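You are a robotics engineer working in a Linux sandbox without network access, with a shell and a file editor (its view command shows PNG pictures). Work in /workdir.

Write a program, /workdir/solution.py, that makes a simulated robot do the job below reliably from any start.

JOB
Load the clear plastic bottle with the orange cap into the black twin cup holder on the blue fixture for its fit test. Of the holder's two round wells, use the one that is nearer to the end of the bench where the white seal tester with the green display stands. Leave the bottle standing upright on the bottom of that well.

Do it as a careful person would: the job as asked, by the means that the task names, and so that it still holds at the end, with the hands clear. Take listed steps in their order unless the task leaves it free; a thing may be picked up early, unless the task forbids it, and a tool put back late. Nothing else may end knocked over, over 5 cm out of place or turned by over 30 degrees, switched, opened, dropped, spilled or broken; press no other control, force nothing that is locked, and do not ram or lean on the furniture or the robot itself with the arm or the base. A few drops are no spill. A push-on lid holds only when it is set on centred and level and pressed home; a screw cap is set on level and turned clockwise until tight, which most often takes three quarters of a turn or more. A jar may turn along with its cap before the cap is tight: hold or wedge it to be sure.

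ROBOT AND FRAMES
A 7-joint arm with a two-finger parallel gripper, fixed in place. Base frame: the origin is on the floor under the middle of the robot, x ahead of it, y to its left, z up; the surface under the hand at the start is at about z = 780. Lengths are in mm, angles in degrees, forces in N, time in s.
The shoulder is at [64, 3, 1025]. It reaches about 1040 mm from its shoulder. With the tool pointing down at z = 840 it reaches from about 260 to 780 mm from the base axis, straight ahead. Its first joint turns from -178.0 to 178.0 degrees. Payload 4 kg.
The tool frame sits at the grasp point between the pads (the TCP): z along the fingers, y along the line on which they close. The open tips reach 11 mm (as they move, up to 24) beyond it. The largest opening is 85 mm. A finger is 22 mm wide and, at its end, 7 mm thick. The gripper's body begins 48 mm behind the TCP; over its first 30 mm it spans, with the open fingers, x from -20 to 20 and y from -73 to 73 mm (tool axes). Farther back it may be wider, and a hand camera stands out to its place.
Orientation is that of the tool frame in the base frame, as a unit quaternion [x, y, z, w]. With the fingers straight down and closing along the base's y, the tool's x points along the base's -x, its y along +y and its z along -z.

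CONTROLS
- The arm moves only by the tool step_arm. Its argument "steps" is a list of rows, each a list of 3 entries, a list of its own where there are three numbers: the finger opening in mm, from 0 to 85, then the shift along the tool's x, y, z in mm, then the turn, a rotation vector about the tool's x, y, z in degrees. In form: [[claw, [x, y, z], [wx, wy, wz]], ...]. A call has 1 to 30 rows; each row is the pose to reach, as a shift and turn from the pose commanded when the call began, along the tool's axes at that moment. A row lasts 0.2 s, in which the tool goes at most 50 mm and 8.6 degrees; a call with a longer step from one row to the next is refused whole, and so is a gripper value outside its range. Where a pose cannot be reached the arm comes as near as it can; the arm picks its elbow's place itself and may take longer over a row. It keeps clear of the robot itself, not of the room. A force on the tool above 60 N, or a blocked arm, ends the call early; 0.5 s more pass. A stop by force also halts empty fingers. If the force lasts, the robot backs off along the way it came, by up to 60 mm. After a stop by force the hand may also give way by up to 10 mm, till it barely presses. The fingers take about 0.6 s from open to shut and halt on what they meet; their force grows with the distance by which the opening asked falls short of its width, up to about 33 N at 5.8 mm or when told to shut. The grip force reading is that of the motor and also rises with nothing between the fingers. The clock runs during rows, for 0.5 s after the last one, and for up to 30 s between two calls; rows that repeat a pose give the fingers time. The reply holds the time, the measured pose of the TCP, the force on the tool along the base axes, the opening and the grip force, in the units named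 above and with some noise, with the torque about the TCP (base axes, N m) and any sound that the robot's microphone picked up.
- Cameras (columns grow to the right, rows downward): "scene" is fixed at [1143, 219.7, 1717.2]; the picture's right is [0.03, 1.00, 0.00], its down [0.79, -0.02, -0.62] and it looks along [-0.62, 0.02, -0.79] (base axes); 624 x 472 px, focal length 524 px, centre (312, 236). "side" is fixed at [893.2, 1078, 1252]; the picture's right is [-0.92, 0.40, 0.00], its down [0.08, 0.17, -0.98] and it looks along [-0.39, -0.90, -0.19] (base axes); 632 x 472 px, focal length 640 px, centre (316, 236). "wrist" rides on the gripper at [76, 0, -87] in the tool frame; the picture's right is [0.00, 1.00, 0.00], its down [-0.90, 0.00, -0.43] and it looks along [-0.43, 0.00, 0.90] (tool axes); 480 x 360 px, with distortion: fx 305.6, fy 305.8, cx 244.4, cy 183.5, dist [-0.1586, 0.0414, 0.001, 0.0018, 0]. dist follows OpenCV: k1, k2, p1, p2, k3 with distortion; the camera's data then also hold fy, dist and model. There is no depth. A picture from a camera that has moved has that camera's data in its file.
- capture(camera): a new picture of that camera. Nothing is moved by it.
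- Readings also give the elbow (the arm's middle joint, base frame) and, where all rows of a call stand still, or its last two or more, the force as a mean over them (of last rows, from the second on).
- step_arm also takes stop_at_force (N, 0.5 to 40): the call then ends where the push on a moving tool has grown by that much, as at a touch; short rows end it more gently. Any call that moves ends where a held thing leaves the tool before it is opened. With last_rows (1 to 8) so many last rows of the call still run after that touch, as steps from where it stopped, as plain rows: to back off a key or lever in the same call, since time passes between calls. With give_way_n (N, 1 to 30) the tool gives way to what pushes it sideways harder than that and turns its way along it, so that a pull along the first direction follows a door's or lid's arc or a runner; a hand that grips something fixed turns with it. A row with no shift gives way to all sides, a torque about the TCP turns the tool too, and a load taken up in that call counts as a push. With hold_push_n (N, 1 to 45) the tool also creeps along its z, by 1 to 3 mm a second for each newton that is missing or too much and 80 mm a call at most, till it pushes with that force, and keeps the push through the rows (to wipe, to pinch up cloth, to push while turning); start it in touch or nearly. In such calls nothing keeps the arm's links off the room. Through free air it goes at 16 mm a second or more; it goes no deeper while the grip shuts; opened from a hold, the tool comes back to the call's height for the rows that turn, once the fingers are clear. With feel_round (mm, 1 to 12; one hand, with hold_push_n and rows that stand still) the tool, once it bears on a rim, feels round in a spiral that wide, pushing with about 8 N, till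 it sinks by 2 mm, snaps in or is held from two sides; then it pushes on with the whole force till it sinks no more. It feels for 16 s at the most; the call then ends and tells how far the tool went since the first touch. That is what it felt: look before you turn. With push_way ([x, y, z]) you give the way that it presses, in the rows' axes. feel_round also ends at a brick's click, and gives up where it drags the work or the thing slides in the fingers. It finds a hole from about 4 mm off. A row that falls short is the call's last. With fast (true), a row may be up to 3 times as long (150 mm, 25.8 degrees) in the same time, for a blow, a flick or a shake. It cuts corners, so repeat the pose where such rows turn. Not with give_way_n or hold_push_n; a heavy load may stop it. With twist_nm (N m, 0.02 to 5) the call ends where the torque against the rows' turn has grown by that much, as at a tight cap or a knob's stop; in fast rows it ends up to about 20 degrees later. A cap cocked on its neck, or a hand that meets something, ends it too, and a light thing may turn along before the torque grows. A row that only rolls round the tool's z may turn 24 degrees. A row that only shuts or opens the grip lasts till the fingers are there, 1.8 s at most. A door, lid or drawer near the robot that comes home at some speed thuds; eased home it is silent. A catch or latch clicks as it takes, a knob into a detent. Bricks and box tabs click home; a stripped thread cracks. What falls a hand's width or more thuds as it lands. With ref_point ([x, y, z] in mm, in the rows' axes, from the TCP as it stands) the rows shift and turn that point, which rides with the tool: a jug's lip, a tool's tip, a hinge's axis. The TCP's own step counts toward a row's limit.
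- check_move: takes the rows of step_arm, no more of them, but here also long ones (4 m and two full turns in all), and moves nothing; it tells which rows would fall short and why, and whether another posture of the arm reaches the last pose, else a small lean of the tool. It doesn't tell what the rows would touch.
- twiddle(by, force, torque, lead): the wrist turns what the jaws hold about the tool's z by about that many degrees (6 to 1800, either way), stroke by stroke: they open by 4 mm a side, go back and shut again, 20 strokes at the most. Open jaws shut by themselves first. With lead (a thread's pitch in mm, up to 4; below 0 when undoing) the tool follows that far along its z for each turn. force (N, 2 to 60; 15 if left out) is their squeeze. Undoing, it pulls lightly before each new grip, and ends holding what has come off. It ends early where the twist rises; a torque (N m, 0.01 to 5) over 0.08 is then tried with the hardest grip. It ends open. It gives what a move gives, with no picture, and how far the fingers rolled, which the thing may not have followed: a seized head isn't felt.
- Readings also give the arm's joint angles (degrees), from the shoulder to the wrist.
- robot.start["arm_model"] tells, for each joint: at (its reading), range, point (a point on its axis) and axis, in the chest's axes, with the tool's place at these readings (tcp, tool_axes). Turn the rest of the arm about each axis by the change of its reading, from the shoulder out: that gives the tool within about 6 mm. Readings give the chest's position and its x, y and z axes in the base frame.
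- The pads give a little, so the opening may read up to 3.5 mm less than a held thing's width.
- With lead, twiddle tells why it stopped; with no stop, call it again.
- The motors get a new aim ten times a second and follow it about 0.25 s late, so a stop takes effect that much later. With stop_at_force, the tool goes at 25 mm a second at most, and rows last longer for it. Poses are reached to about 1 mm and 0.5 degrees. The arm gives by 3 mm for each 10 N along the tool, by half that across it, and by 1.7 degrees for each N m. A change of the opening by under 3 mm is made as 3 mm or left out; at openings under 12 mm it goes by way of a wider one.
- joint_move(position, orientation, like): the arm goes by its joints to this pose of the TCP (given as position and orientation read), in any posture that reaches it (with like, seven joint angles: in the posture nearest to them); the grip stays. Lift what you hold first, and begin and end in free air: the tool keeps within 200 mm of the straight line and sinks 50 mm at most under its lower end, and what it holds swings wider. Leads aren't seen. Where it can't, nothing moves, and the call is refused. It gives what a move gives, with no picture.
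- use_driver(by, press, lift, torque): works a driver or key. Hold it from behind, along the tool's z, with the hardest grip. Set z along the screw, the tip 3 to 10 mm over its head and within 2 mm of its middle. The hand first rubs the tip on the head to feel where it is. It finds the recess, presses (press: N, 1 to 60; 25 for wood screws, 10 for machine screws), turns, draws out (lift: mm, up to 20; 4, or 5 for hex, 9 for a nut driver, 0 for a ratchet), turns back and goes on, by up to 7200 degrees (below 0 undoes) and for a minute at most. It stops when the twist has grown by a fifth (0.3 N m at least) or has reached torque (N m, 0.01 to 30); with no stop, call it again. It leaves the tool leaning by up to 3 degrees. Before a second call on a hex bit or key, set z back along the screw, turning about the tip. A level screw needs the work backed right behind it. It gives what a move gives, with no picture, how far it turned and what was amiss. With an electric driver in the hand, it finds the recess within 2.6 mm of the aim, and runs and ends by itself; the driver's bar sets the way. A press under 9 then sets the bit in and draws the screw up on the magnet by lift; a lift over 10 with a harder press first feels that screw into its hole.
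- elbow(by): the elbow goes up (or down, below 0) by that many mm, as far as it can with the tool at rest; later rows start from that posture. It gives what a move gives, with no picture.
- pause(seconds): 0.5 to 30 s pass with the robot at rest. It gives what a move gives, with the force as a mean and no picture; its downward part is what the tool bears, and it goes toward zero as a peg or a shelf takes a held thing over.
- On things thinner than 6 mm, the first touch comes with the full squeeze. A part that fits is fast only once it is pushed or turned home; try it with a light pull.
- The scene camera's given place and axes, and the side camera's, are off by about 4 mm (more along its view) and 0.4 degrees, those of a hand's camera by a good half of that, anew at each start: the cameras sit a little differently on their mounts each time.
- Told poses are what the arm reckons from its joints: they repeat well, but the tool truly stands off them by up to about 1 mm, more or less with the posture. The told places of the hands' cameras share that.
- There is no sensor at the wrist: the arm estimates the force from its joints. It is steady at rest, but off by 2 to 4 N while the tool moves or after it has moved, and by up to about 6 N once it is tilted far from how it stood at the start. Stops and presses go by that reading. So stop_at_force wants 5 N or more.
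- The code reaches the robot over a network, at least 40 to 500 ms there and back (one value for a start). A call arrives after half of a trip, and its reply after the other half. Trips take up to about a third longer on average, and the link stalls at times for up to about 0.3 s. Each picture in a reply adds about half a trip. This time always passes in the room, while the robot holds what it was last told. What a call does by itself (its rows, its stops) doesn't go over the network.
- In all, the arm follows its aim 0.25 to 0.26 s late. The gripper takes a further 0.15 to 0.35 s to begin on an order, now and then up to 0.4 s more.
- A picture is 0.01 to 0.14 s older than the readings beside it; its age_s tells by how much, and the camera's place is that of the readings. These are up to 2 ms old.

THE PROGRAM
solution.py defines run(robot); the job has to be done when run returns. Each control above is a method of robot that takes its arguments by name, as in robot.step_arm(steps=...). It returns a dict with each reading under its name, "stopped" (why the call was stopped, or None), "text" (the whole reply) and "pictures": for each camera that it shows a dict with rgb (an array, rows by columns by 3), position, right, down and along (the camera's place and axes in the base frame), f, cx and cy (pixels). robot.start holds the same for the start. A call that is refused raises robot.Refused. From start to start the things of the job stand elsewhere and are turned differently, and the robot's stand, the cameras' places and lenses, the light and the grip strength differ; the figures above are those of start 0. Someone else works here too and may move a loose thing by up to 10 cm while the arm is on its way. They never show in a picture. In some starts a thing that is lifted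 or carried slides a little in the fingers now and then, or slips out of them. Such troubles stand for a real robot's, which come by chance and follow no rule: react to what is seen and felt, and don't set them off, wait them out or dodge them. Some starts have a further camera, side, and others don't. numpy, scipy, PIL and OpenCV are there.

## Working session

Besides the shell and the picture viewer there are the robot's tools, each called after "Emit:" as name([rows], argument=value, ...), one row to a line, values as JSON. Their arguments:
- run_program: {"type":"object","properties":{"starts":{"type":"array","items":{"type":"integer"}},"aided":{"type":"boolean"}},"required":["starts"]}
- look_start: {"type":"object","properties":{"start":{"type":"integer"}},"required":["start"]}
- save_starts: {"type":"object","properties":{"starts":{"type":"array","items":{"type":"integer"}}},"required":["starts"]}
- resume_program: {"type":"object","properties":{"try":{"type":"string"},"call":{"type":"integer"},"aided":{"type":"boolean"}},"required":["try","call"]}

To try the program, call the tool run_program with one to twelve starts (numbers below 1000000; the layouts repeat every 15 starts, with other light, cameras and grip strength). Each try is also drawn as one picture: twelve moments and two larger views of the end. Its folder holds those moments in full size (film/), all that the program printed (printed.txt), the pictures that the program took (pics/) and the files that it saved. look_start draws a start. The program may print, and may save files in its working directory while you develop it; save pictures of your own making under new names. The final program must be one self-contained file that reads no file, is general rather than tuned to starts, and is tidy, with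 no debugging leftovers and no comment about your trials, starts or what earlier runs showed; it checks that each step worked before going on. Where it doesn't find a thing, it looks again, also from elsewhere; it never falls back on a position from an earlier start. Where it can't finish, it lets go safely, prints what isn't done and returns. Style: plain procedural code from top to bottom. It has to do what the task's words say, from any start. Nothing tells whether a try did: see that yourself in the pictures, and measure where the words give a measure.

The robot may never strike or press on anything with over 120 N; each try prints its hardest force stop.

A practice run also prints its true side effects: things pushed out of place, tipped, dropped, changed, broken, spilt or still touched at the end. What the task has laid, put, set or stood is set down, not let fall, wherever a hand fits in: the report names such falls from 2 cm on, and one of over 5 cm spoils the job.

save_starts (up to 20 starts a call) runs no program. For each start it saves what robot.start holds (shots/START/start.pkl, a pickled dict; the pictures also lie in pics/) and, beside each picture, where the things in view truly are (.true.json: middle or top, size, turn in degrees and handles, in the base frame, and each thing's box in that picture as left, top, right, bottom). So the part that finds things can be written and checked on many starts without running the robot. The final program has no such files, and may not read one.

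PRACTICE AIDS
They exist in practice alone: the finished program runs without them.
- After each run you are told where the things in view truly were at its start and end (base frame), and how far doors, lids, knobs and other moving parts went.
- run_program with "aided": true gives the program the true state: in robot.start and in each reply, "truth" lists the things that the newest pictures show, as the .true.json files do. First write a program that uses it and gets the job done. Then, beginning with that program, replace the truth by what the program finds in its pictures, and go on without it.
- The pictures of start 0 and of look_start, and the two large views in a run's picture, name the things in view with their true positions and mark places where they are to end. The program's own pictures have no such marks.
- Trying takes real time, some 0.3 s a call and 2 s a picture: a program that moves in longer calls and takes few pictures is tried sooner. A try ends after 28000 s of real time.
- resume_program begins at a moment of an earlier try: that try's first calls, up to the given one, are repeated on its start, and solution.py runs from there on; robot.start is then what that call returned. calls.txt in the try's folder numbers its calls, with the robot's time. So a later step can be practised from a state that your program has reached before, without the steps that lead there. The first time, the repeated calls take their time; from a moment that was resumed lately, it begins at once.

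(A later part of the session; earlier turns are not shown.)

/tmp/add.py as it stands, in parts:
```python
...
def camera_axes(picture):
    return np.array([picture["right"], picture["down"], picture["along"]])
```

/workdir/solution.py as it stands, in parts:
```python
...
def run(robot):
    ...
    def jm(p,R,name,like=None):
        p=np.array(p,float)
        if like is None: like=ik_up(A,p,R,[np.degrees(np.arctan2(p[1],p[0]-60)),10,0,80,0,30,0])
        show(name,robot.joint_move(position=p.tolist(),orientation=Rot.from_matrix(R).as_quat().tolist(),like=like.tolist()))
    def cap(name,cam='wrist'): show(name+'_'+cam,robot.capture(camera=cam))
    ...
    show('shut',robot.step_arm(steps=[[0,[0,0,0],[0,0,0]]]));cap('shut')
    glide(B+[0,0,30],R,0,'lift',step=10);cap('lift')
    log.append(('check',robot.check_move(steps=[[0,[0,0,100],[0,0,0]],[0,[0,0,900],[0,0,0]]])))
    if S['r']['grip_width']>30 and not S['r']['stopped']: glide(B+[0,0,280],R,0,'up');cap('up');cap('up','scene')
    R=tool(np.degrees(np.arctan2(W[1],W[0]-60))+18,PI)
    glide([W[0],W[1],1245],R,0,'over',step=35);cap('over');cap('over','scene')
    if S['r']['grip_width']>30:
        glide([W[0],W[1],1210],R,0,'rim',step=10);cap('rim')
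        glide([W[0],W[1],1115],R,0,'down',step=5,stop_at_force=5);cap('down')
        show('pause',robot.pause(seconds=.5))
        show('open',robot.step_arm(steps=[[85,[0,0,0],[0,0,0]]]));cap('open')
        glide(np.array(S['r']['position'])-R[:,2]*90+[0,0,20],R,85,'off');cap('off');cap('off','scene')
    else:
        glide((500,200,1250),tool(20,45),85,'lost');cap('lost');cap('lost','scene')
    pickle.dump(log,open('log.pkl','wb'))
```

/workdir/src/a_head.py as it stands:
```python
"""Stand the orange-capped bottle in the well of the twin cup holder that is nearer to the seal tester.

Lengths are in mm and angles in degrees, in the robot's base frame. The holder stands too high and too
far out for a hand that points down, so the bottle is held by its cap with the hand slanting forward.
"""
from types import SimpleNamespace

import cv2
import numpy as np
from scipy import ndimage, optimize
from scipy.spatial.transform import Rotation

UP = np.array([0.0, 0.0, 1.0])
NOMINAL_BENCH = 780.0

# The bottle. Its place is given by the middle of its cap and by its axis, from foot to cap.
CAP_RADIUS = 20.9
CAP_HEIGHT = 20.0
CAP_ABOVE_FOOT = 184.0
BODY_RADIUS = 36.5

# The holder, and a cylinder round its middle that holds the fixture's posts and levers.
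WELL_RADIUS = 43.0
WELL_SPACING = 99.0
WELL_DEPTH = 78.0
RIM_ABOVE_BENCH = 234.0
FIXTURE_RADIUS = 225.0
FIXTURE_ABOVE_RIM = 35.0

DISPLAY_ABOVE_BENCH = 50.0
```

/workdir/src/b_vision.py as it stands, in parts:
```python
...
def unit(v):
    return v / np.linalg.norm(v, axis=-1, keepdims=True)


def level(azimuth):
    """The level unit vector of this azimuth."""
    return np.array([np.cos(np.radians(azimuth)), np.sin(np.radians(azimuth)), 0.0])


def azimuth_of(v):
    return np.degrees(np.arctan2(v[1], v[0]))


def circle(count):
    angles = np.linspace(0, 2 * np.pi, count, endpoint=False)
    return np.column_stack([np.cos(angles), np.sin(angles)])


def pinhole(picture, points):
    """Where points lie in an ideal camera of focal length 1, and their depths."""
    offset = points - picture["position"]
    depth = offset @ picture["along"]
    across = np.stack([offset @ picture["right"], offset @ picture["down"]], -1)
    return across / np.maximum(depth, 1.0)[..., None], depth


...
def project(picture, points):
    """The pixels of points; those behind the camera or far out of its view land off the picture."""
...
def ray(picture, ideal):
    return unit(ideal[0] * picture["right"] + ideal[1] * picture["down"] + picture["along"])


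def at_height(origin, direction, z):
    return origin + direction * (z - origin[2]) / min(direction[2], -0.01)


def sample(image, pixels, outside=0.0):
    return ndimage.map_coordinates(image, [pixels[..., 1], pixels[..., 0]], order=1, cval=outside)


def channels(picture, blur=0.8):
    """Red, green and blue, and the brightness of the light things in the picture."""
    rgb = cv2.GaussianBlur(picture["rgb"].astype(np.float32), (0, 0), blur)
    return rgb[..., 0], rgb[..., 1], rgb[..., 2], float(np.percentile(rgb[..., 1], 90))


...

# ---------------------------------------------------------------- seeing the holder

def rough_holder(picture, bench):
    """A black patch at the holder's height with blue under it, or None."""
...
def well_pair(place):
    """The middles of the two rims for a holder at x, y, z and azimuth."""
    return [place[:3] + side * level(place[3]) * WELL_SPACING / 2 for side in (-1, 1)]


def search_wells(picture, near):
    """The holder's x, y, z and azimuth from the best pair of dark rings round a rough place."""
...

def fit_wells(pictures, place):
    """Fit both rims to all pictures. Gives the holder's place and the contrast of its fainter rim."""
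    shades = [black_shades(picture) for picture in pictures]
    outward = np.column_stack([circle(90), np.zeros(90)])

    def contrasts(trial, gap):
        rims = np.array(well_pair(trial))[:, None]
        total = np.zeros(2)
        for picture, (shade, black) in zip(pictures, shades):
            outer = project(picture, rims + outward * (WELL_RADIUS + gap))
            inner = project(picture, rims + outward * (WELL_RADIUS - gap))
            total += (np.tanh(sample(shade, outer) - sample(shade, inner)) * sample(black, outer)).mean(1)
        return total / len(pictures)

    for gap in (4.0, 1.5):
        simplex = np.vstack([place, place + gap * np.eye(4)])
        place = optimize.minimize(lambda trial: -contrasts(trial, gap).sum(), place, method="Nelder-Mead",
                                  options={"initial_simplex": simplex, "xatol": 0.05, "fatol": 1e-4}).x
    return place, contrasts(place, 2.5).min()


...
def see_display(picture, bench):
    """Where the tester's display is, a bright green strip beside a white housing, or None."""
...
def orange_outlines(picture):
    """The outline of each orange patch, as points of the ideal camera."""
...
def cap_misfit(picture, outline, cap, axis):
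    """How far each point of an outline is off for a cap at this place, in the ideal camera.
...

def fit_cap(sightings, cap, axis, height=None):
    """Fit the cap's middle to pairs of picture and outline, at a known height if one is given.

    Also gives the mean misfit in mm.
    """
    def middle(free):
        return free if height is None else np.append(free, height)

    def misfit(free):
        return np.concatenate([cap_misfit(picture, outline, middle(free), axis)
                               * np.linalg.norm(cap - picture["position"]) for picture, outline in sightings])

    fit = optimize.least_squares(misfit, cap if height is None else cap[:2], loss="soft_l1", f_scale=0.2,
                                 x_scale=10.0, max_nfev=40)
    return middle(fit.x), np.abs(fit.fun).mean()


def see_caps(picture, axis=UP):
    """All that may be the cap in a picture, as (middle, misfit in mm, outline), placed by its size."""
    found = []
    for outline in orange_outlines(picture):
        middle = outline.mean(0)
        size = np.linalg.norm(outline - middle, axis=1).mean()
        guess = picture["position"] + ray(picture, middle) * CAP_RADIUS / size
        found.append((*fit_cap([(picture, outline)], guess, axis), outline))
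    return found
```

```bash
cd /workdir; python3 - <<'E'
s=open('src/a_head.py').read()
s=s.replace('WELL_DEPTH = 78.0','WELL_DEPTH = 80.0').replace('RIM_ABOVE_BENCH = 234.0','RIM_ABOVE_BENCH = 236.0')
s+='''# The hand: its openings, the edges of an open pad in the tool frame, and balls (x, y, z, radius) that cover it.
OPEN, SHUT = 85.0, 0.0
PAD_TIP, PAD_FLANK = 9.7, -9.3
HAND_BALLS = np.array([[0, -47, 8, 13], [0, 47, 8, 13], [0, -50, -50, 25], [0, 50, -50, 25], [76, 0, -95, 30],
                       [0, 0, -100, 60], [0, 0, -170, 55], [0, 0, -240, 55], [0, 0, -310, 55]], float)
GRIP_PITCH = 30.0
GRIP_ABOVE_CAP = 1.0
TOUCH = 5.0

'''
open('src/a_head.py','w').write(s)
s=open('src/b_vision.py').read()
a=s.index('def see_caps')
s=s[:a]+'''def rough_caps(picture, bench):
    """The orange patches that could be the cap by their size and place, as (rough middle, outline)."""
    found = []
    for outline in orange_outlines(picture):
        spread = outline @ circle(36).T
        widths = spread.max(0) - spread.min(0)
        middle = (outline.max(0) + outline.min(0)) / 2
        cap = picture["position"] + ray(picture, middle) * 2.1 * CAP_RADIUS / widths.max() * np.sqrt(1 + middle @ middle)
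        slack = 0.12 * np.linalg.norm(cap - picture["position"])
        if (widths.min() > 0.35 * widths.max() and np.hypot(cap[0], cap[1]) < 1050
                and bench + BODY_RADIUS - slack < cap[2] < bench + RIM_ABOVE_BENCH + CAP_ABOVE_FOOT + slack):
            found.append((cap, outline))
    return found


def body_contrast(picture, cap, axes):
    """For each axis, how well the two flanks of the bottle's body show as edges in the picture."""
    grey = np.log(channels(picture)[1] + 10)
    middles = cap - axes[:, None] * np.linspace(50, 170, 25)[:, None]
    sideways = unit(np.cross(axes[:, None], middles - picture["position"]))
    flanks = []
    for side in (-1, 1):
        outer, inner = [sample(grey, project(picture, middles + side * sideways * (BODY_RADIUS + gap)), np.nan)
                        for gap in (3, -3)]
        flanks.append(np.nan_to_num(np.tanh((outer - inner) / 0.25)).mean(1))
    return np.minimum(*flanks) + np.mean(flanks, 0)


def fit_fallen(sightings, cap, bench):
    """The cap's middle and the axis of a bottle that does not stand, and how well its body shows."""
    axes = np.array([level(azimuth) * np.cos(rise) + UP * np.sin(rise)
                     for rise in np.radians(np.arange(-12, 91, 3)) for azimuth in np.arange(0, 360, 1.5)])
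    for _ in range(2):
        foot = cap[2] - CAP_ABOVE_FOOT * axes[:, 2] - BODY_RADIUS * np.sqrt(1 - axes[:, 2] ** 2)
        on_bench = cap[2] < bench + BODY_RADIUS + 7
        possible = axes[np.abs(axes[:, 2]) < 0.01] if on_bench else axes[foot > bench - 10]
        contrast = np.mean([body_contrast(picture, cap, possible) for picture, _ in sightings], 0)
        axis = possible[contrast.argmax()]
        cap, _ = fit_cap(sightings, cap, axis)
    return cap, axis, contrast.max()

'''
s=s.replace('''def fit_cap(sightings, cap, axis, height=None):
    """Fit the cap's middle to pairs of picture and outline, at a known height if one is given.

    Also gives the mean misfit in mm.
    """
    def middle(free):
        return free if height is None else np.append(free, height)

    def misfit(free):
        return np.concatenate([cap_misfit(picture, outline, middle(free), axis)
                               * np.linalg.norm(cap - picture["position"]) for picture, outline in sightings])

    fit = optimize.least_squares(misfit, cap if height is None else cap[:2], loss="soft_l1", f_scale=0.2,
                                 x_scale=10.0, max_nfev=40)
    return middle(fit.x), np.abs(fit.fun).mean()
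''','''def fit_cap(sightings, cap, axis):
    """Fit the cap's middle to pairs of picture and outline. Also gives the mean misfit in mm."""
    def misfit(middle):
        return np.concatenate([cap_misfit(picture, outline, middle, axis) * np.linalg.norm(cap - picture["position"])
                               for picture, outline in sightings])

    fit = optimize.least_squares(misfit, cap, loss="soft_l1", f_scale=0.2, x_scale=10.0, max_nfev=60)
    return fit.x, np.abs(fit.fun).mean()
''')
add='''def camera_axes(picture):
    return np.array([picture["right"], picture["down"], picture["along"]])


def camera_offset(pictures, tool_position, tool_axes):
    """How far the hand camera sits off its told place, along its own axes, and how clearly that showed.

    The open fingers stand still in all the pictures, while the room behind them blurs in their mean.
    The tool's pose is that of the first picture.
    """
    camera = pictures[0]
    grey = np.log(ndimage.gaussian_filter(np.mean([p["rgb"] for p in pictures], axis=(0, 3)), 0.7) + 10)
    pad = [[x, 0, PAD_TIP] for x in np.linspace(-6, 7, 20)] + [[PAD_FLANK, 0, z] for z in np.linspace(-22, 0, 20)]
    edge = np.vstack([np.add(pad, [0, side * OPEN / 2, 0]) for side in (-1, 1)])
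    outward = np.array(([[0, 0, 1]] * 20 + [[-1, 0, 0]] * 20) * 2)

    def contrast(offset, gap):
        origin = tool_position - (offset @ camera_axes(camera))[..., None, :]
        outer, inner = [sample(grey, project(camera, origin + (edge + side * gap * outward) @ tool_axes.T))
                        for side in (1, -1)]
        steps = np.tanh(outer - inner).reshape(*offset.shape[:-1], 4, -1).mean(-1)
        return np.sqrt(np.maximum(steps, 0)).mean(-1)

    trials = np.mgrid[-8:9:1.0, -8:9:1.0, -16:17:1.0].reshape(3, -1).T
    offset = trials[contrast(trials, 1.2).argmax()]
    fit = optimize.minimize(lambda trial: -contrast(trial, 0.7), offset, method="Nelder-Mead",
                            options={"initial_simplex": np.vstack([offset, offset + 0.7 * np.eye(3)]), "xatol": 0.03})
    return fit.x, -fit.fun


def corrected(picture, offset):
    return {**picture, "position": picture["position"] + offset @ camera_axes(picture)}


'''
k=s.index('# ---------------------------------------------------------------- seeing the holder')
s=s[:k]+add+s[k:]
open('src/b_vision.py','w').write(s)
E
cat > src/c_motion.py <<'E'

# ---------------------------------------------------------------- planning postures

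def read_arm(start):
    """The arm's joints in the base frame."""
    model, chest, origin = start["arm_model"], np.array(start["chest axes"]), np.array(start["chest position"])
    points = np.array(model["point"]) @ chest + origin
    return SimpleNamespace(at=np.array(model["at"]), limits=np.array(model["range"]), points=points,
                           directions=unit(np.array(model["axis"]) @ chest),
                           tcp=np.array(model["tcp"]) @ chest + origin, axes=(np.array(model["tool_axes"]) @ chest).T,
                           shoulder=np.array([points[0, 0], points[0, 1], points[1, 2]]))


def forward(arm, angles):
    """The tool's position and axes, and each joint's point and direction, at these joint angles."""
    turn, shift, points, directions = np.eye(3), np.zeros(3), [], []
    for point, direction, angle in zip(arm.points, arm.directions, np.radians(angles - arm.at)):
        points.append(turn @ point + shift)
        directions.append(turn @ direction)
        joint = cv2.Rodrigues(directions[-1] * angle)[0]
        turn, shift = joint @ turn, joint @ (shift - points[-1]) + points[-1]
    return turn @ arm.tcp + shift, turn @ arm.axes, np.array(points), np.array(directions)


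def solve_joints(arm, position, axes, swivel):
    """Joint angles for a pose with the elbow up, the third joint given and the wrist bent forward, or None."""
    wrist = position + axes @ HAND_BALLS[-1, :3]
    angles = np.array([azimuth_of(wrist - arm.shoulder) + 0.7 * swivel, 20, swivel, 90, 0, 60, 0])
    for _ in range(60):
        tcp, facing, points, directions = forward(arm, angles)
        error = np.append(position - tcp, 300 * Rotation.from_matrix(axes @ facing.T).as_rotvec())
        if np.linalg.norm(error) < 1:
            if angles[5] < 0:
                angles[4:] = angles[4] + 180, -angles[5], angles[6] + 180
            return (angles + 180) % 360 - 180
        jacobian = np.vstack([np.cross(directions, tcp - points).T, 300 * directions.T])
        jacobian[:, 2] = 0
        step = np.degrees(jacobian.T @ np.linalg.solve(jacobian @ jacobian.T + 100 * np.eye(6), error))
        angles += step * min(1, 25 / np.abs(step).max())
        angles[3] = np.clip(angles[3], 5, 160)
    return None


def posture(arm, position, axes):
    """The joint angles for a pose that keep farthest from the joints' ends, and their strain."""
    best = None, np.inf
    for swivel in (0, 35, -35, 70, -70):
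        angles = solve_joints(arm, position, axes, swivel)
        if angles is None:
            continue
        room = np.minimum(angles - arm.limits[:, 0], arm.limits[:, 1] - angles)
        strain = np.maximum(20 - room, 0).sum() + max(20 - angles[5], 0) + abs(swivel) / 3
        if room.min() > 2 and strain < best[1]:
            best = angles, strain
        if best[1] < 12:
            break
    return best


def crowding(job, position, axes):
    """A cost for how near the hand comes to the bench, the fixture and the arm's own base."""
    balls, radii = position + HAND_BALLS[:, :3] @ axes.T, HAND_BALLS[:, 3]
    to_bench = balls[:, 2] - job.bench - radii
    to_base = np.linalg.norm((balls - job.arm.shoulder)[:, :2], axis=1) - 60 - radii
    to_fixture = np.maximum(np.linalg.norm((balls - job.holder)[:, :2], axis=1) - FIXTURE_RADIUS,
                            balls[:, 2] - job.holder[2] - FIXTURE_ABOVE_RIM) - radii
    if min(to_bench.min(), to_base.min()) < 0:
        return np.inf
    behind = max(job.arm.shoulder[0] + 60 - balls[-1, 0], 0)
    return np.maximum(30 - to_bench, 0).sum() + np.maximum(40 - np.minimum(to_base, to_fixture), 0).sum() + behind


def hand_axes(heading, pitch, axis=UP):
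    """The tool's axes when it points along a heading, pitched down, with its camera on the axis's side."""
    z = heading * np.cos(np.radians(pitch)) - axis * np.sin(np.radians(pitch))
    x = heading * np.sin(np.radians(pitch)) + axis * np.cos(np.radians(pitch))
    return np.column_stack([x, np.cross(z, x), z])


def easiest(job, choices):
    """Of choices (cost, tool axes, positions), the axes with which the arm reaches all positions best."""
    best_cost, best_axes = np.inf, None
    for cost, axes, positions in sorted(choices, key=lambda choice: choice[0]):
        cost += max(crowding(job, position, axes) for position in positions)
        for position in positions:
            if cost < best_cost:
                cost += posture(job.arm, position, axes)[1]
        if cost < best_cost:
            best_cost, best_axes = cost, axes
    return best_axes


def grip_axes(job, cap, axis, heights=(120,)):
    """The best way to hold the hand on a cap here, and at some heights over it, or None."""
    outward = level(azimuth_of(cap - job.arm.shoulder))
    first = outward if axis[2] > 0.7 else -UP
    first = unit(first - axis * (first @ axis))
    choices = []
    for turn in range(-120, 121, 10):
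        axes = hand_axes(Rotation.from_rotvec(axis * turn, degrees=True).apply(first), GRIP_PITCH, axis)
        cost = abs(turn) / 5 + (15 if turn * job.side < 0 else 0)
        choices.append((cost, axes, [cap] + [cap + UP * height for height in heights]))
    return easiest(job, choices)


def viewpoint(job, point, axes, distance):
    """Where the tool stands for its camera to see a point straight ahead from this distance."""
    return point - axes @ (job.camera_place + distance * job.camera_view)


# ---------------------------------------------------------------- moving

def tool_pose(job):
    return np.array(job.now["position"], float), Rotation.from_quat(job.now["orientation"]).as_matrix()


def holding(job):
    return 30 < job.now["grip_width"] < 50


def clear_height(job):
    """The height from which the tool, with what hangs from it, passes over everything on the bench."""
    return job.bench + RIM_ABOVE_BENCH + FIXTURE_ABOVE_RIM + (CAP_ABOVE_FOOT + 20 if holding(job) else 85)


def glide(job, position, axes, speed=130.0, **limits):
    """Move in a straight line with the grip as it is. Tells whether the tool got there."""
    start, facing = tool_pose(job)
    shift = facing.T @ (position - start)
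    turn = Rotation.from_matrix(facing.T @ axes).as_rotvec(degrees=True)
    rows = int(max(np.linalg.norm(shift) / speed * 5, np.linalg.norm(turn) / 5)) + 2
    if rows > 30:
        halfway = facing @ Rotation.from_rotvec(turn / 2, degrees=True).as_matrix()
        return (glide(job, (start + position) / 2, halfway, speed, **limits)
                and glide(job, position, axes, speed, **limits))
    shares = np.linspace(0, 1, rows + 1)[1:]
    if not limits:
        shares = shares ** 2 * (3 - 2 * shares)
    job.now = job.robot.step_arm(steps=[[job.grip, (shift * share).tolist(), (turn * share).tolist()]
                                        for share in shares], **limits)
    return not job.now["stopped"] and np.linalg.norm(tool_pose(job)[0] - position) < 10


def set_grip(job, opening):
    job.grip = opening
    job.now = job.robot.step_arm(steps=[[opening, [0, 0, 0], [0, 0, 0]]] * 2)


def rise(job, height):
    position, axes = tool_pose(job)
    return position[2] > height - 5 or glide(job, np.append(position[:2], height), axes)


def travel(job, position, axes):
    """Go by the joints, high over the bench, to a pose in a planned posture. Tells whether the tool got there."""
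    rise(job, clear_height(job))
    above = np.append(position[:2], max(position[2], clear_height(job)))
    angles, _ = posture(job.arm, above, axes)
    if angles is None:
        return False
    try:
        job.now = job.robot.joint_move(position=above.tolist(), like=angles.tolist(),
                                       orientation=Rotation.from_matrix(axes).as_quat().tolist())
    except job.robot.Refused:
        if not glide(job, above, axes):
            return False
    return not job.now["stopped"] and (above[2] - position[2] < 1 or glide(job, position, axes))


def look(job, camera="wrist"):
    picture = job.robot.capture(camera=camera)["pictures"][camera]
    return corrected(picture, job.offset) if camera == "wrist" else picture

E
cat > src/d_job.py <<'E'

# ---------------------------------------------------------------- finding things

def look_ahead(job, azimuth, reach=480.0):
    """A picture down over the bench from high up at this azimuth, or None if the hand does not get there."""
    position = job.arm.shoulder * [1, 1, 0] + level(azimuth) * reach + UP * (job.bench + 480)
    return look(job) if travel(job, position, hand_axes(level(azimuth), 45)) else None


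def view_holder(job):
    """Find the holder and look at it from three sides. Gives its rough place and the pictures."""
    rough = rough_holder(job.robot.start["pictures"]["scene"], job.bench)
    first = [] if rough is None else [azimuth_of(rough - job.arm.shoulder)]
    for azimuth in first + [0, 30, -30, 60]:
        overview = look_ahead(job, azimuth)
        rough = None if overview is None else rough_holder(overview, job.bench)
        if rough is None:
            continue
        job.open_views.append(overview)
        place, contrast = fit_wells([overview], search_wells(overview, rough))
        middle = place[:3] if contrast > 0.4 else rough
        pictures = []
        for turn, distance in ((0, 310), (18, 260), (-18, 260)):
            axes = hand_axes(level(azimuth_of(middle - job.arm.shoulder) + turn), 45)
            glide(job, viewpoint(job, middle, axes, distance), axes)
            pictures.append(look(job))
        place, contrast = fit_wells(pictures, search_wells(pictures[0], middle))
        if contrast > 0.35:
            return place, pictures
    raise RuntimeError("the holder's two wells were not found")


def find_tester(job):
    """Look along the bench to either side of the holder until the tester's display shows."""
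    ahead = azimuth_of(job.holder - job.arm.shoulder)
    for swing, reach, height in ((35, 480, 620), (25, 560, 520), (45, 400, 700)):
        for side in (1, -1):
            position = job.arm.shoulder * [1, 1, 0] + level(ahead + side * swing) * reach + UP * (job.bench + height)
            if travel(job, position, hand_axes(level(side * 72), 8)):
                job.open_views.append(look(job))
                tester = see_display(job.open_views[-1], job.bench)
                if tester is not None:
                    return tester
    raise RuntimeError("the seal tester was not found, so the right well is not known")


def calibrate_camera(job):
    """Set the hand camera's offset from the pictures so far, with more of the bare bench if need be."""
    start = job.robot.start
    pose = np.array(start["position"]), Rotation.from_quat(start["orientation"]).as_matrix()
    for azimuth in (45, 65, None):
        offset, clarity = camera_offset(job.open_views, *pose)
        if clarity > 0.45:
            job.offset = offset
            return
        picture = None if azimuth is None else look_ahead(job, azimuth, 380)
        job.open_views += [] if picture is None else [picture] * 3


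def standing_height(job, cap):
    """The height that the cap has when the bottle stands here: in a well, or else on the bench."""
    in_well = any(np.linalg.norm((cap - well)[:2]) < 25 for well in job.wells)
    return (job.holder[2] - WELL_DEPTH if in_well else job.bench) + CAP_ABOVE_FOOT


def sight_cap(job, near, within):
    """Take a picture and give it with the rough middle and the outline of the cap near a place, or None."""
    picture = look(job)
    found = [item for item in rough_caps(picture, job.bench) if np.linalg.norm(item[0] - near) < within]
    return (picture, *min(found, key=lambda item: np.linalg.norm(item[0] - near))) if found else None


def measure_cap(job, near, axis, within=40.0):
    """The middle of the cap near a place, from one new picture, or None."""
    sighting = sight_cap(job, near, within + 25)
    if sighting is None:
        return None
    picture, rough, outline = sighting
    cap, misfit = fit_cap([(picture, outline)], rough, axis)
    return cap if misfit < 0.7 and np.linalg.norm(cap - near) < within else None


def inspect(job, rough):
    """Look at a likely cap from nearby. Gives the cap's middle and the bottle's axis, or None."""
    axes = grip_axes(job, rough, UP) if rough[2] > job.bench + 120 else None
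    if axes is None:
        choices = [(abs(turn) / 5, hand_axes(level(azimuth_of(rough - job.arm.shoulder) + turn), pitch))
                   for turn in range(-90, 91, 15) for pitch in (55, 35)]
        axes = easiest(job, [(cost, axes, [viewpoint(job, rough, axes, 460)]) for cost, axes in choices])
    if axes is None:
        return None
    if not travel(job, viewpoint(job, rough, axes, max(380, 1.1 * (job.bench + 450 - rough[2]))), axes):
        return None
    sighting = sight_cap(job, rough, 220)
    if sighting is None:
        return None
    picture, rough, outline = sighting
    cap, misfit = fit_cap([(picture, outline)], rough, UP)
    if misfit < 0.5 and abs(cap[2] - standing_height(job, cap)) < 15:
        return cap, UP
    sightings = []
    for side in (-1, 1):
        position = viewpoint(job, rough, axes, 400) + side * 70 * axes[:, 1]
        glide(job, np.append(position[:2], max(position[2], clear_height(job))), axes)
        sighting = sight_cap(job, rough, 120)
        if sighting is not None:
            sightings.append((sighting[0], sighting[2]))
    if len(sightings) < 2:
        sightings.append((picture, outline))
    cap, axis, contrast = fit_fallen(sightings, fit_cap(sightings, rough, UP)[0], job.bench)
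    return (cap, axis) if contrast > 0.3 else None


def likely_caps(job, pictures):
    """Rough places of the cap from far views, those first that fit a standing or a lying bottle."""
    ranked = []
    for picture in pictures:
        for cap, _ in rough_caps(picture, job.bench):
            distance = np.linalg.norm(cap - picture["position"])
            direction = (cap - picture["position"]) / distance
            heights = job.bench + np.array([CAP_ABOVE_FOOT, BODY_RADIUS, CAP_ABOVE_FOOT + RIM_ABOVE_BENCH - WELL_DEPTH])
            places = [at_height(picture["position"], direction, height) for height in heights]
            if abs(standing_height(job, places[2]) - heights[2]) > 1:
                places.pop()
            place = min(places, key=lambda other: np.linalg.norm(other - cap))
            doubt = np.linalg.norm(place - cap) / distance
            ranked.append((doubt, place if doubt < 0.08 else cap))
    return [place for _, place in sorted(ranked, key=lambda item: item[0])][:3]


def find_bottle(job):
    """The cap's middle and the bottle's axis: looked for where it was, then from afar, then all over the bench."""
    if job.last_seen is not None:
        found = inspect(job, job.last_seen)
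        if found:
            return found
    for azimuth, reach in ((None, None), (30, 400), (65, 400), (0, 330), (-30, 400), (50, 600), (0, 620), (-25, 580)):
        near_view = look(job) if azimuth is None else look_ahead(job, azimuth, reach)
        for pictures in ([] if near_view is None else [near_view], [look(job, "scene")]):
            for rough in likely_caps(job, pictures):
                found = inspect(job, rough)
                if found:
                    return found
    raise RuntimeError("the bottle was not found within reach")


# ---------------------------------------------------------------- handling the bottle

def take_hold(job, cap, axis):
    """Close the fingers on the cap, looking again before each step. Tells whether they hold it."""
    job.last_seen = cap
    axes = grip_axes(job, cap, axis)
    if axes is None:
        raise RuntimeError("the hand cannot get at the bottle's cap")
    in_line = Rotation.from_matrix(tool_pose(job)[1].T @ axes).magnitude() < np.radians(25)
    if not in_line and not travel(job, cap + UP * 120, axes):
        return False
    for standoff in (UP * 120, UP * 22 - 45 * axes[:, 2], axis * GRIP_ABOVE_CAP):
        if in_line and standoff[2] > 100:
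            continue
        for _ in range(3):
            limits = {"stop_at_force": 12} if np.linalg.norm(standoff) < 10 else {}
            if not glide(job, cap + standoff, axes, 100, **limits):
                return False
            seen = measure_cap(job, cap, axis, 130)
            if seen is None:
                return False
            job.last_seen, moved = seen, np.linalg.norm(seen - cap)
            if moved > 20:
                return False
            cap = seen
            if np.linalg.norm(tool_pose(job)[0] - cap - standoff) < max(2.0, 0.1 * np.linalg.norm(standoff)):
                break
    set_grip(job, SHUT)
    position, facing = tool_pose(job)
    job.cap_in_hand = facing.T @ (cap - position) * [1, 0, 1]
    return holding(job)


def cap_place(job):
    position, facing = tool_pose(job)
    return position + facing @ job.cap_in_hand


def check_hold(job, axis=UP):
    """See where the cap sits in the fingers now. Tells whether it is still there."""
    seen = measure_cap(job, cap_place(job), axis, 20) if holding(job) else None
    if seen is not None:
        position, facing = tool_pose(job)
        job.cap_in_hand = facing.T @ (seen - position) * [1, 0, 1]
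    return holding(job)


def carry(job, cap, axes, speed=130.0, **limits):
    """Bring the held cap to a place. Tells whether it got there, still held."""
    return glide(job, cap - axes @ job.cap_in_hand, axes, speed, **limits) and holding(job)


def carry_over(job, foot, axes):
    """Lift the bottle clear of the fixture and bring it, upright, over a place for its foot."""
    above = np.append(foot[:2], clear_height(job))
    if not rise(job, above[2]) and not holding(job):
        return False
    if not carry(job, above, axes) and not (holding(job) and travel(job, above - axes @ job.cap_in_hand, axes)):
        return False
    return check_hold(job)


def lower_onto(job, foot, axes):
    """Lower the bottle till it touches. Tells whether its foot is then at the height of this place."""
    cap = foot + UP * CAP_ABOVE_FOOT
    for _ in range(3):
        before = cap_place(job)[2]
        if before < cap[2] + 9 or carry(job, cap + UP * 7, axes, 25, stop_at_force=TOUCH):
            carry(job, cap - UP * 8, axes, 8, stop_at_force=TOUCH)
        if not check_hold(job):
            return False
        if cap_place(job)[2] < cap[2] + 4:
            return True
        if cap_place(job)[2] > before - 3:
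            break
    return False


def let_go(job):
    """Open the fingers and draw the hand back from the cap."""
    set_grip(job, OPEN)
    position, axes = tool_pose(job)
    glide(job, position - 70 * axes[:, 2] + 30 * UP, axes, 70)


def turn_upright(job):
    """Lift a bottle that was taken lying and turn it upright in free air. Tells whether it is still held."""
    position, axes = tool_pose(job)
    free = job.arm.shoulder * [1, 1, 0] + level(azimuth_of(position - job.arm.shoulder)) * 350
    free[2] = clear_height(job) + 20
    rise(job, job.holder[2] + FIXTURE_ABOVE_RIM + 70)
    if holding(job):
        glide(job, free, axes)
    upright = grip_axes(job, free, UP, ())
    return holding(job) and upright is not None and travel(job, free, upright) and check_hold(job)


def put_back(job):
    """Stand the bottle on the bench where it stood at first, and let go."""
    axes = grip_axes(job, job.home + UP * CAP_ABOVE_FOOT, UP, (290,))
    if axes is not None and carry_over(job, job.home, axes):
        if carry(job, job.home + UP * (CAP_ABOVE_FOOT + 30), axes, 100):
            lower_onto(job, job.home, axes)
    elif holding(job):
        position, axes = tool_pose(job)
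        glide(job, np.append(position[:2], job.bench + BODY_RADIUS), axes, 25, stop_at_force=TOUCH)
    job.last_seen = cap_place(job)
    let_go(job)


def load(job, rim):
    """Stand the held bottle on the bottom of the well with this rim. Tells whether it got there."""
    bottom = rim - UP * WELL_DEPTH
    heading = tool_pose(job)[1][:, 2]
    job.side = 1 if np.cross(cap_place(job) - job.arm.shoulder, heading)[2] > 0 else -1
    axes = grip_axes(job, bottom + UP * CAP_ABOVE_FOOT, UP, (WELL_DEPTH + FIXTURE_ABOVE_RIM + 20,))
    if axes is None:
        raise RuntimeError("the well is out of reach")
    if not carry_over(job, bottom, axes):
        return False
    ahead, across = level(azimuth_of(axes[:, 2])), axes[:, 1]
    for shift in (0 * ahead, 7 * ahead, -7 * ahead, 14 * ahead, -14 * ahead, 6 * across, -6 * across):
        entry = rim + shift + UP * (CAP_ABOVE_FOOT + 15)
        for _ in range(2):
            if np.linalg.norm(cap_place(job) - entry) > 1.2 and not carry(job, entry, axes, 50):
                return False
        if lower_onto(job, bottom + shift, axes):
            return True
        if not holding(job):
            return False
    return False


def stands_in(job, rim):
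    """Look whether the cap is where it has to be with the bottle upright on the bottom of this well."""
    wanted = rim + UP * (CAP_ABOVE_FOOT - WELL_DEPTH)
    axes = tool_pose(job)[1]
    for distance in (260, 200):
        glide(job, viewpoint(job, wanted, axes, distance), axes)
        cap = measure_cap(job, wanted, UP, 60)
        if cap is not None and np.linalg.norm((cap - wanted)[:2]) < 9 and abs(cap[2] - wanted[2]) < 5:
            return True
    return False


# ---------------------------------------------------------------- the job

def do_job(job):
    place, close_views = view_holder(job)
    job.holder = place[:3]
    tester = find_tester(job)

    calibrate_camera(job)
    place, _ = fit_wells([corrected(picture, job.offset) for picture in close_views], place)
    job.holder, job.wells, job.bench = place[:3], well_pair(place), place[2] - RIM_ABOVE_BENCH
    rim = min(job.wells, key=lambda well: np.linalg.norm(well - tester))

    first = likely_caps(job, [job.robot.start["pictures"]["scene"]])
    job.last_seen = first[0] if first else None
    for _ in range(10):
        cap, axis = find_bottle(job)
        if job.home is None:
            job.home = np.append(cap[:2], job.bench)
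        if take_hold(job, cap, axis):
            job.last_seen = None
            if (axis[2] > 0.99 or turn_upright(job)) and load(job, rim):
                job.last_seen = cap_place(job)
                let_go(job)
                if stands_in(job, rim):
                    return
                continue
            if holding(job):
                put_back(job)
                continue
        set_grip(job, OPEN)
    raise RuntimeError("the bottle could not be seated in ten attempts")


def run(robot):
    start = robot.start
    camera, facing = start["pictures"]["wrist"], Rotation.from_quat(start["orientation"]).as_matrix()
    job = SimpleNamespace(robot=robot, now=start, arm=read_arm(start), grip=OPEN, side=1,
                          camera_place=facing.T @ (camera["position"] - start["position"]),
                          camera_view=facing.T @ camera["along"], offset=np.zeros(3), open_views=[camera],
                          bench=NOMINAL_BENCH, holder=None, wells=None, home=None, last_seen=None, cap_in_hand=None)
    try:
        do_job(job)
        print("Done: the bottle stands upright on the bottom of the well nearer to the seal tester.")
    except (RuntimeError, robot.Refused) as trouble:
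        if holding(job):
            put_back(job)
        print(f"Not done: the bottle is not known to stand in its well, because {trouble}.")
E
cat > dev/trace.py <<'E'


import pickle as _pickle, functools as _ft, time as _time
_LOG=[]; _TXT=open('trace.txt','w'); _depth=[0]
def _short(v):
    if isinstance(v,np.ndarray): return str(np.round(v[:,2] if v.shape==(3,3) else v,2 if np.abs(v).max()<=1.01 else 1).tolist()) if v.size<10 else '..'
    if isinstance(v,(tuple,list)): return '('+','.join(_short(x) for x in v)+')'
    if isinstance(v,dict): return 'pic'
    if isinstance(v,SimpleNamespace): return ''
    if isinstance(v,(float,np.floating)): return f'{v:.2f}'
    return str(v)
def _wrap(name):
    f=globals()[name]
    @_ft.wraps(f)
    def g(*a,**k):
        _depth[0]+=1
        try: r=f(*a,**k)
        finally: _depth[0]-=1
        job=a[0] if a and isinstance(a[0],SimpleNamespace) and hasattr(a[0],'now') else None
        extra=''
        if job is not None and name in('glide','travel','set_grip'):
            n=job.now;extra=f" @{n['time']} {n['position']} w{n['grip_width']} F{n['force']} q{np.round(n['joint angles']).astype(int).tolist()} {(n['stopped'] or '')[:90]} {n.get('sound','')}"
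        if job is not None and name=='check_hold': extra=' inhand '+_short(job.cap_in_hand)
        if name=='look': _LOG.append((len(_LOG),r,job.now));extra=f' #{len(_LOG)-1}'
        args=','.join(_short(x) for x in a[1:]) if job is not None else ''
        _TXT.write(' '*_depth[0]+f'{name}({args}) -> {_short(r)}{extra}\n');_TXT.flush()
        return r
    globals()[name]=g
for _n in 'rough_holder fit_wells see_display camera_offset fit_cap fit_fallen glide travel set_grip look view_holder find_tester measure_cap inspect likely_caps find_bottle take_hold check_hold carry_over lower_onto turn_upright put_back load stands_in grip_axes'.split(): _wrap(_n)
_run=run
def run(robot):
    try: _run(robot)
    finally: _pickle.dump(_LOG,open('looks.pkl','wb'))
E
cat > dev/build.sh <<'E'
#!/bin/bash
# usage: build.sh [extra files...]
cd /workdir; cat src/a_head.py src/b_vision.py src/c_motion.py src/d_job.py > dev/clean.py; cat dev/clean.py "$@" > solution.py
E
chmod +x dev/build.sh; dev/build.sh dev/trace.py; cat > /tmp/t.py <<'E'
import sys,glob,pickle,json,time;sys.path.insert(0,'/workdir/dev')
from clean import *
np.set_printoptions(precision=0,suppress=True,linewidth=200)
S=pickle.load(open('shots/0/start.pkl','rb'))
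job=SimpleNamespace(arm=read_arm(S),bench=780,holder=np.array([826,62,1016.]),side=1)
for cap,axis,h in [((456,544,964),UP,(120,)),((250,224,964),UP,(120,)),((444,99,964),UP,(120,)),((230,100,964),UP,(120,)),((520,60,964),UP,(120,)),((400,-200,964),UP,(120,)),((820,112,1120),UP,(135,)),((870,12,1120),UP,(135,)),((950,12,1120),UP,(135,))]+[((420,300,816),level(a),(120,)) for a in(0,90,180,215,270)]:
    t=time.time();cap=np.array(cap,float);A=grip_axes(job,cap,axis,h)
    print(cap,axis,None if A is None else (round(azimuth_of(A[:,2])-azimuth_of(cap-job.arm.shoulder)),round(A[2,2],2),posture(job.arm,cap,A)[0]),round(time.time()-t,1))
E
python3 /tmp/t.py
```

```text
[456. 544. 964.] [0. 0. 1.] (20, np.float64(-0.5), array([  42.,   35.,    0.,  108., -122.,   33.,  144.])) 0.1
[250. 224. 964.] [0. 0. 1.] (80, np.float64(-0.5), array([  3.,  29.,   0., 121., -45.,  80., 156.])) 0.2
[444.  99. 964.] [0. 0. 1.] (60, np.float64(-0.5), array([-27.,  28.,   0., 123., -65.,  69., 150.])) 0.4
[230. 100. 964.] [0. 0. 1.] (90, np.float64(-0.5), array([-23.,  27.,   0., 126., -31.,  82., 165.])) 0.2
[520.  60. 964.] [0. 0. 1.] (40, np.float64(-0.5), array([-26.,  25.,   0., 130., -91.,  56., 152.])) 0.2
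[ 400. -200.  964.] [0. 0. 1.] (60, np.float64(-0.5), array([-72.,  28.,   0., 123., -65.,  69., 150.])) 0.3
[ 820.  112. 1120.] [0. 0. 1.] (20, np.float64(-0.5), array([ -2.,  33.,   0.,  77., -63.,  29.,  76.])) 0.0
[ 870.   12. 1120.] [0. 0. 1.] (10, np.float64(-0.5), array([ -4.,  36.,   0.,  71., -44.,  19.,  50.])) 0.0
[ 950.   12. 1120.] [0. 0. 1.] (0, np.float64(-0.5), array([ 1., 47.,  0., 49., -0., 23.,  0.])) 0.7
[420. 300. 816.] [1. 0. 0.] (140, np.float64(-0.87), array([ 30.,  54.,   0.,  72., -15.,  81., -24.])) 0.0
[420. 300. 816.] [0. 1. 0.] (-130, np.float64(-0.87), array([52., 53.,  0., 76., 19., 76., 30.])) 0.0
[420. 300. 816.] [-1.  0.  0.] (-40, np.float64(-0.87), array([ 55.,  34.,   0., 122.,  78.,  25.,  52.])) 0.0
[420. 300. 816.] [-1. -1.  0.] (-22, np.float64(-0.85), array([ 50.,  33.,   0., 129., 120.,  19.,  50.])) 0.1
[420. 300. 816.] [-0. -1.  0.] (50, np.float64(-0.87), array([ 22.,  36.,   0., 117., -65.,  31., -54.])) 0.0
```

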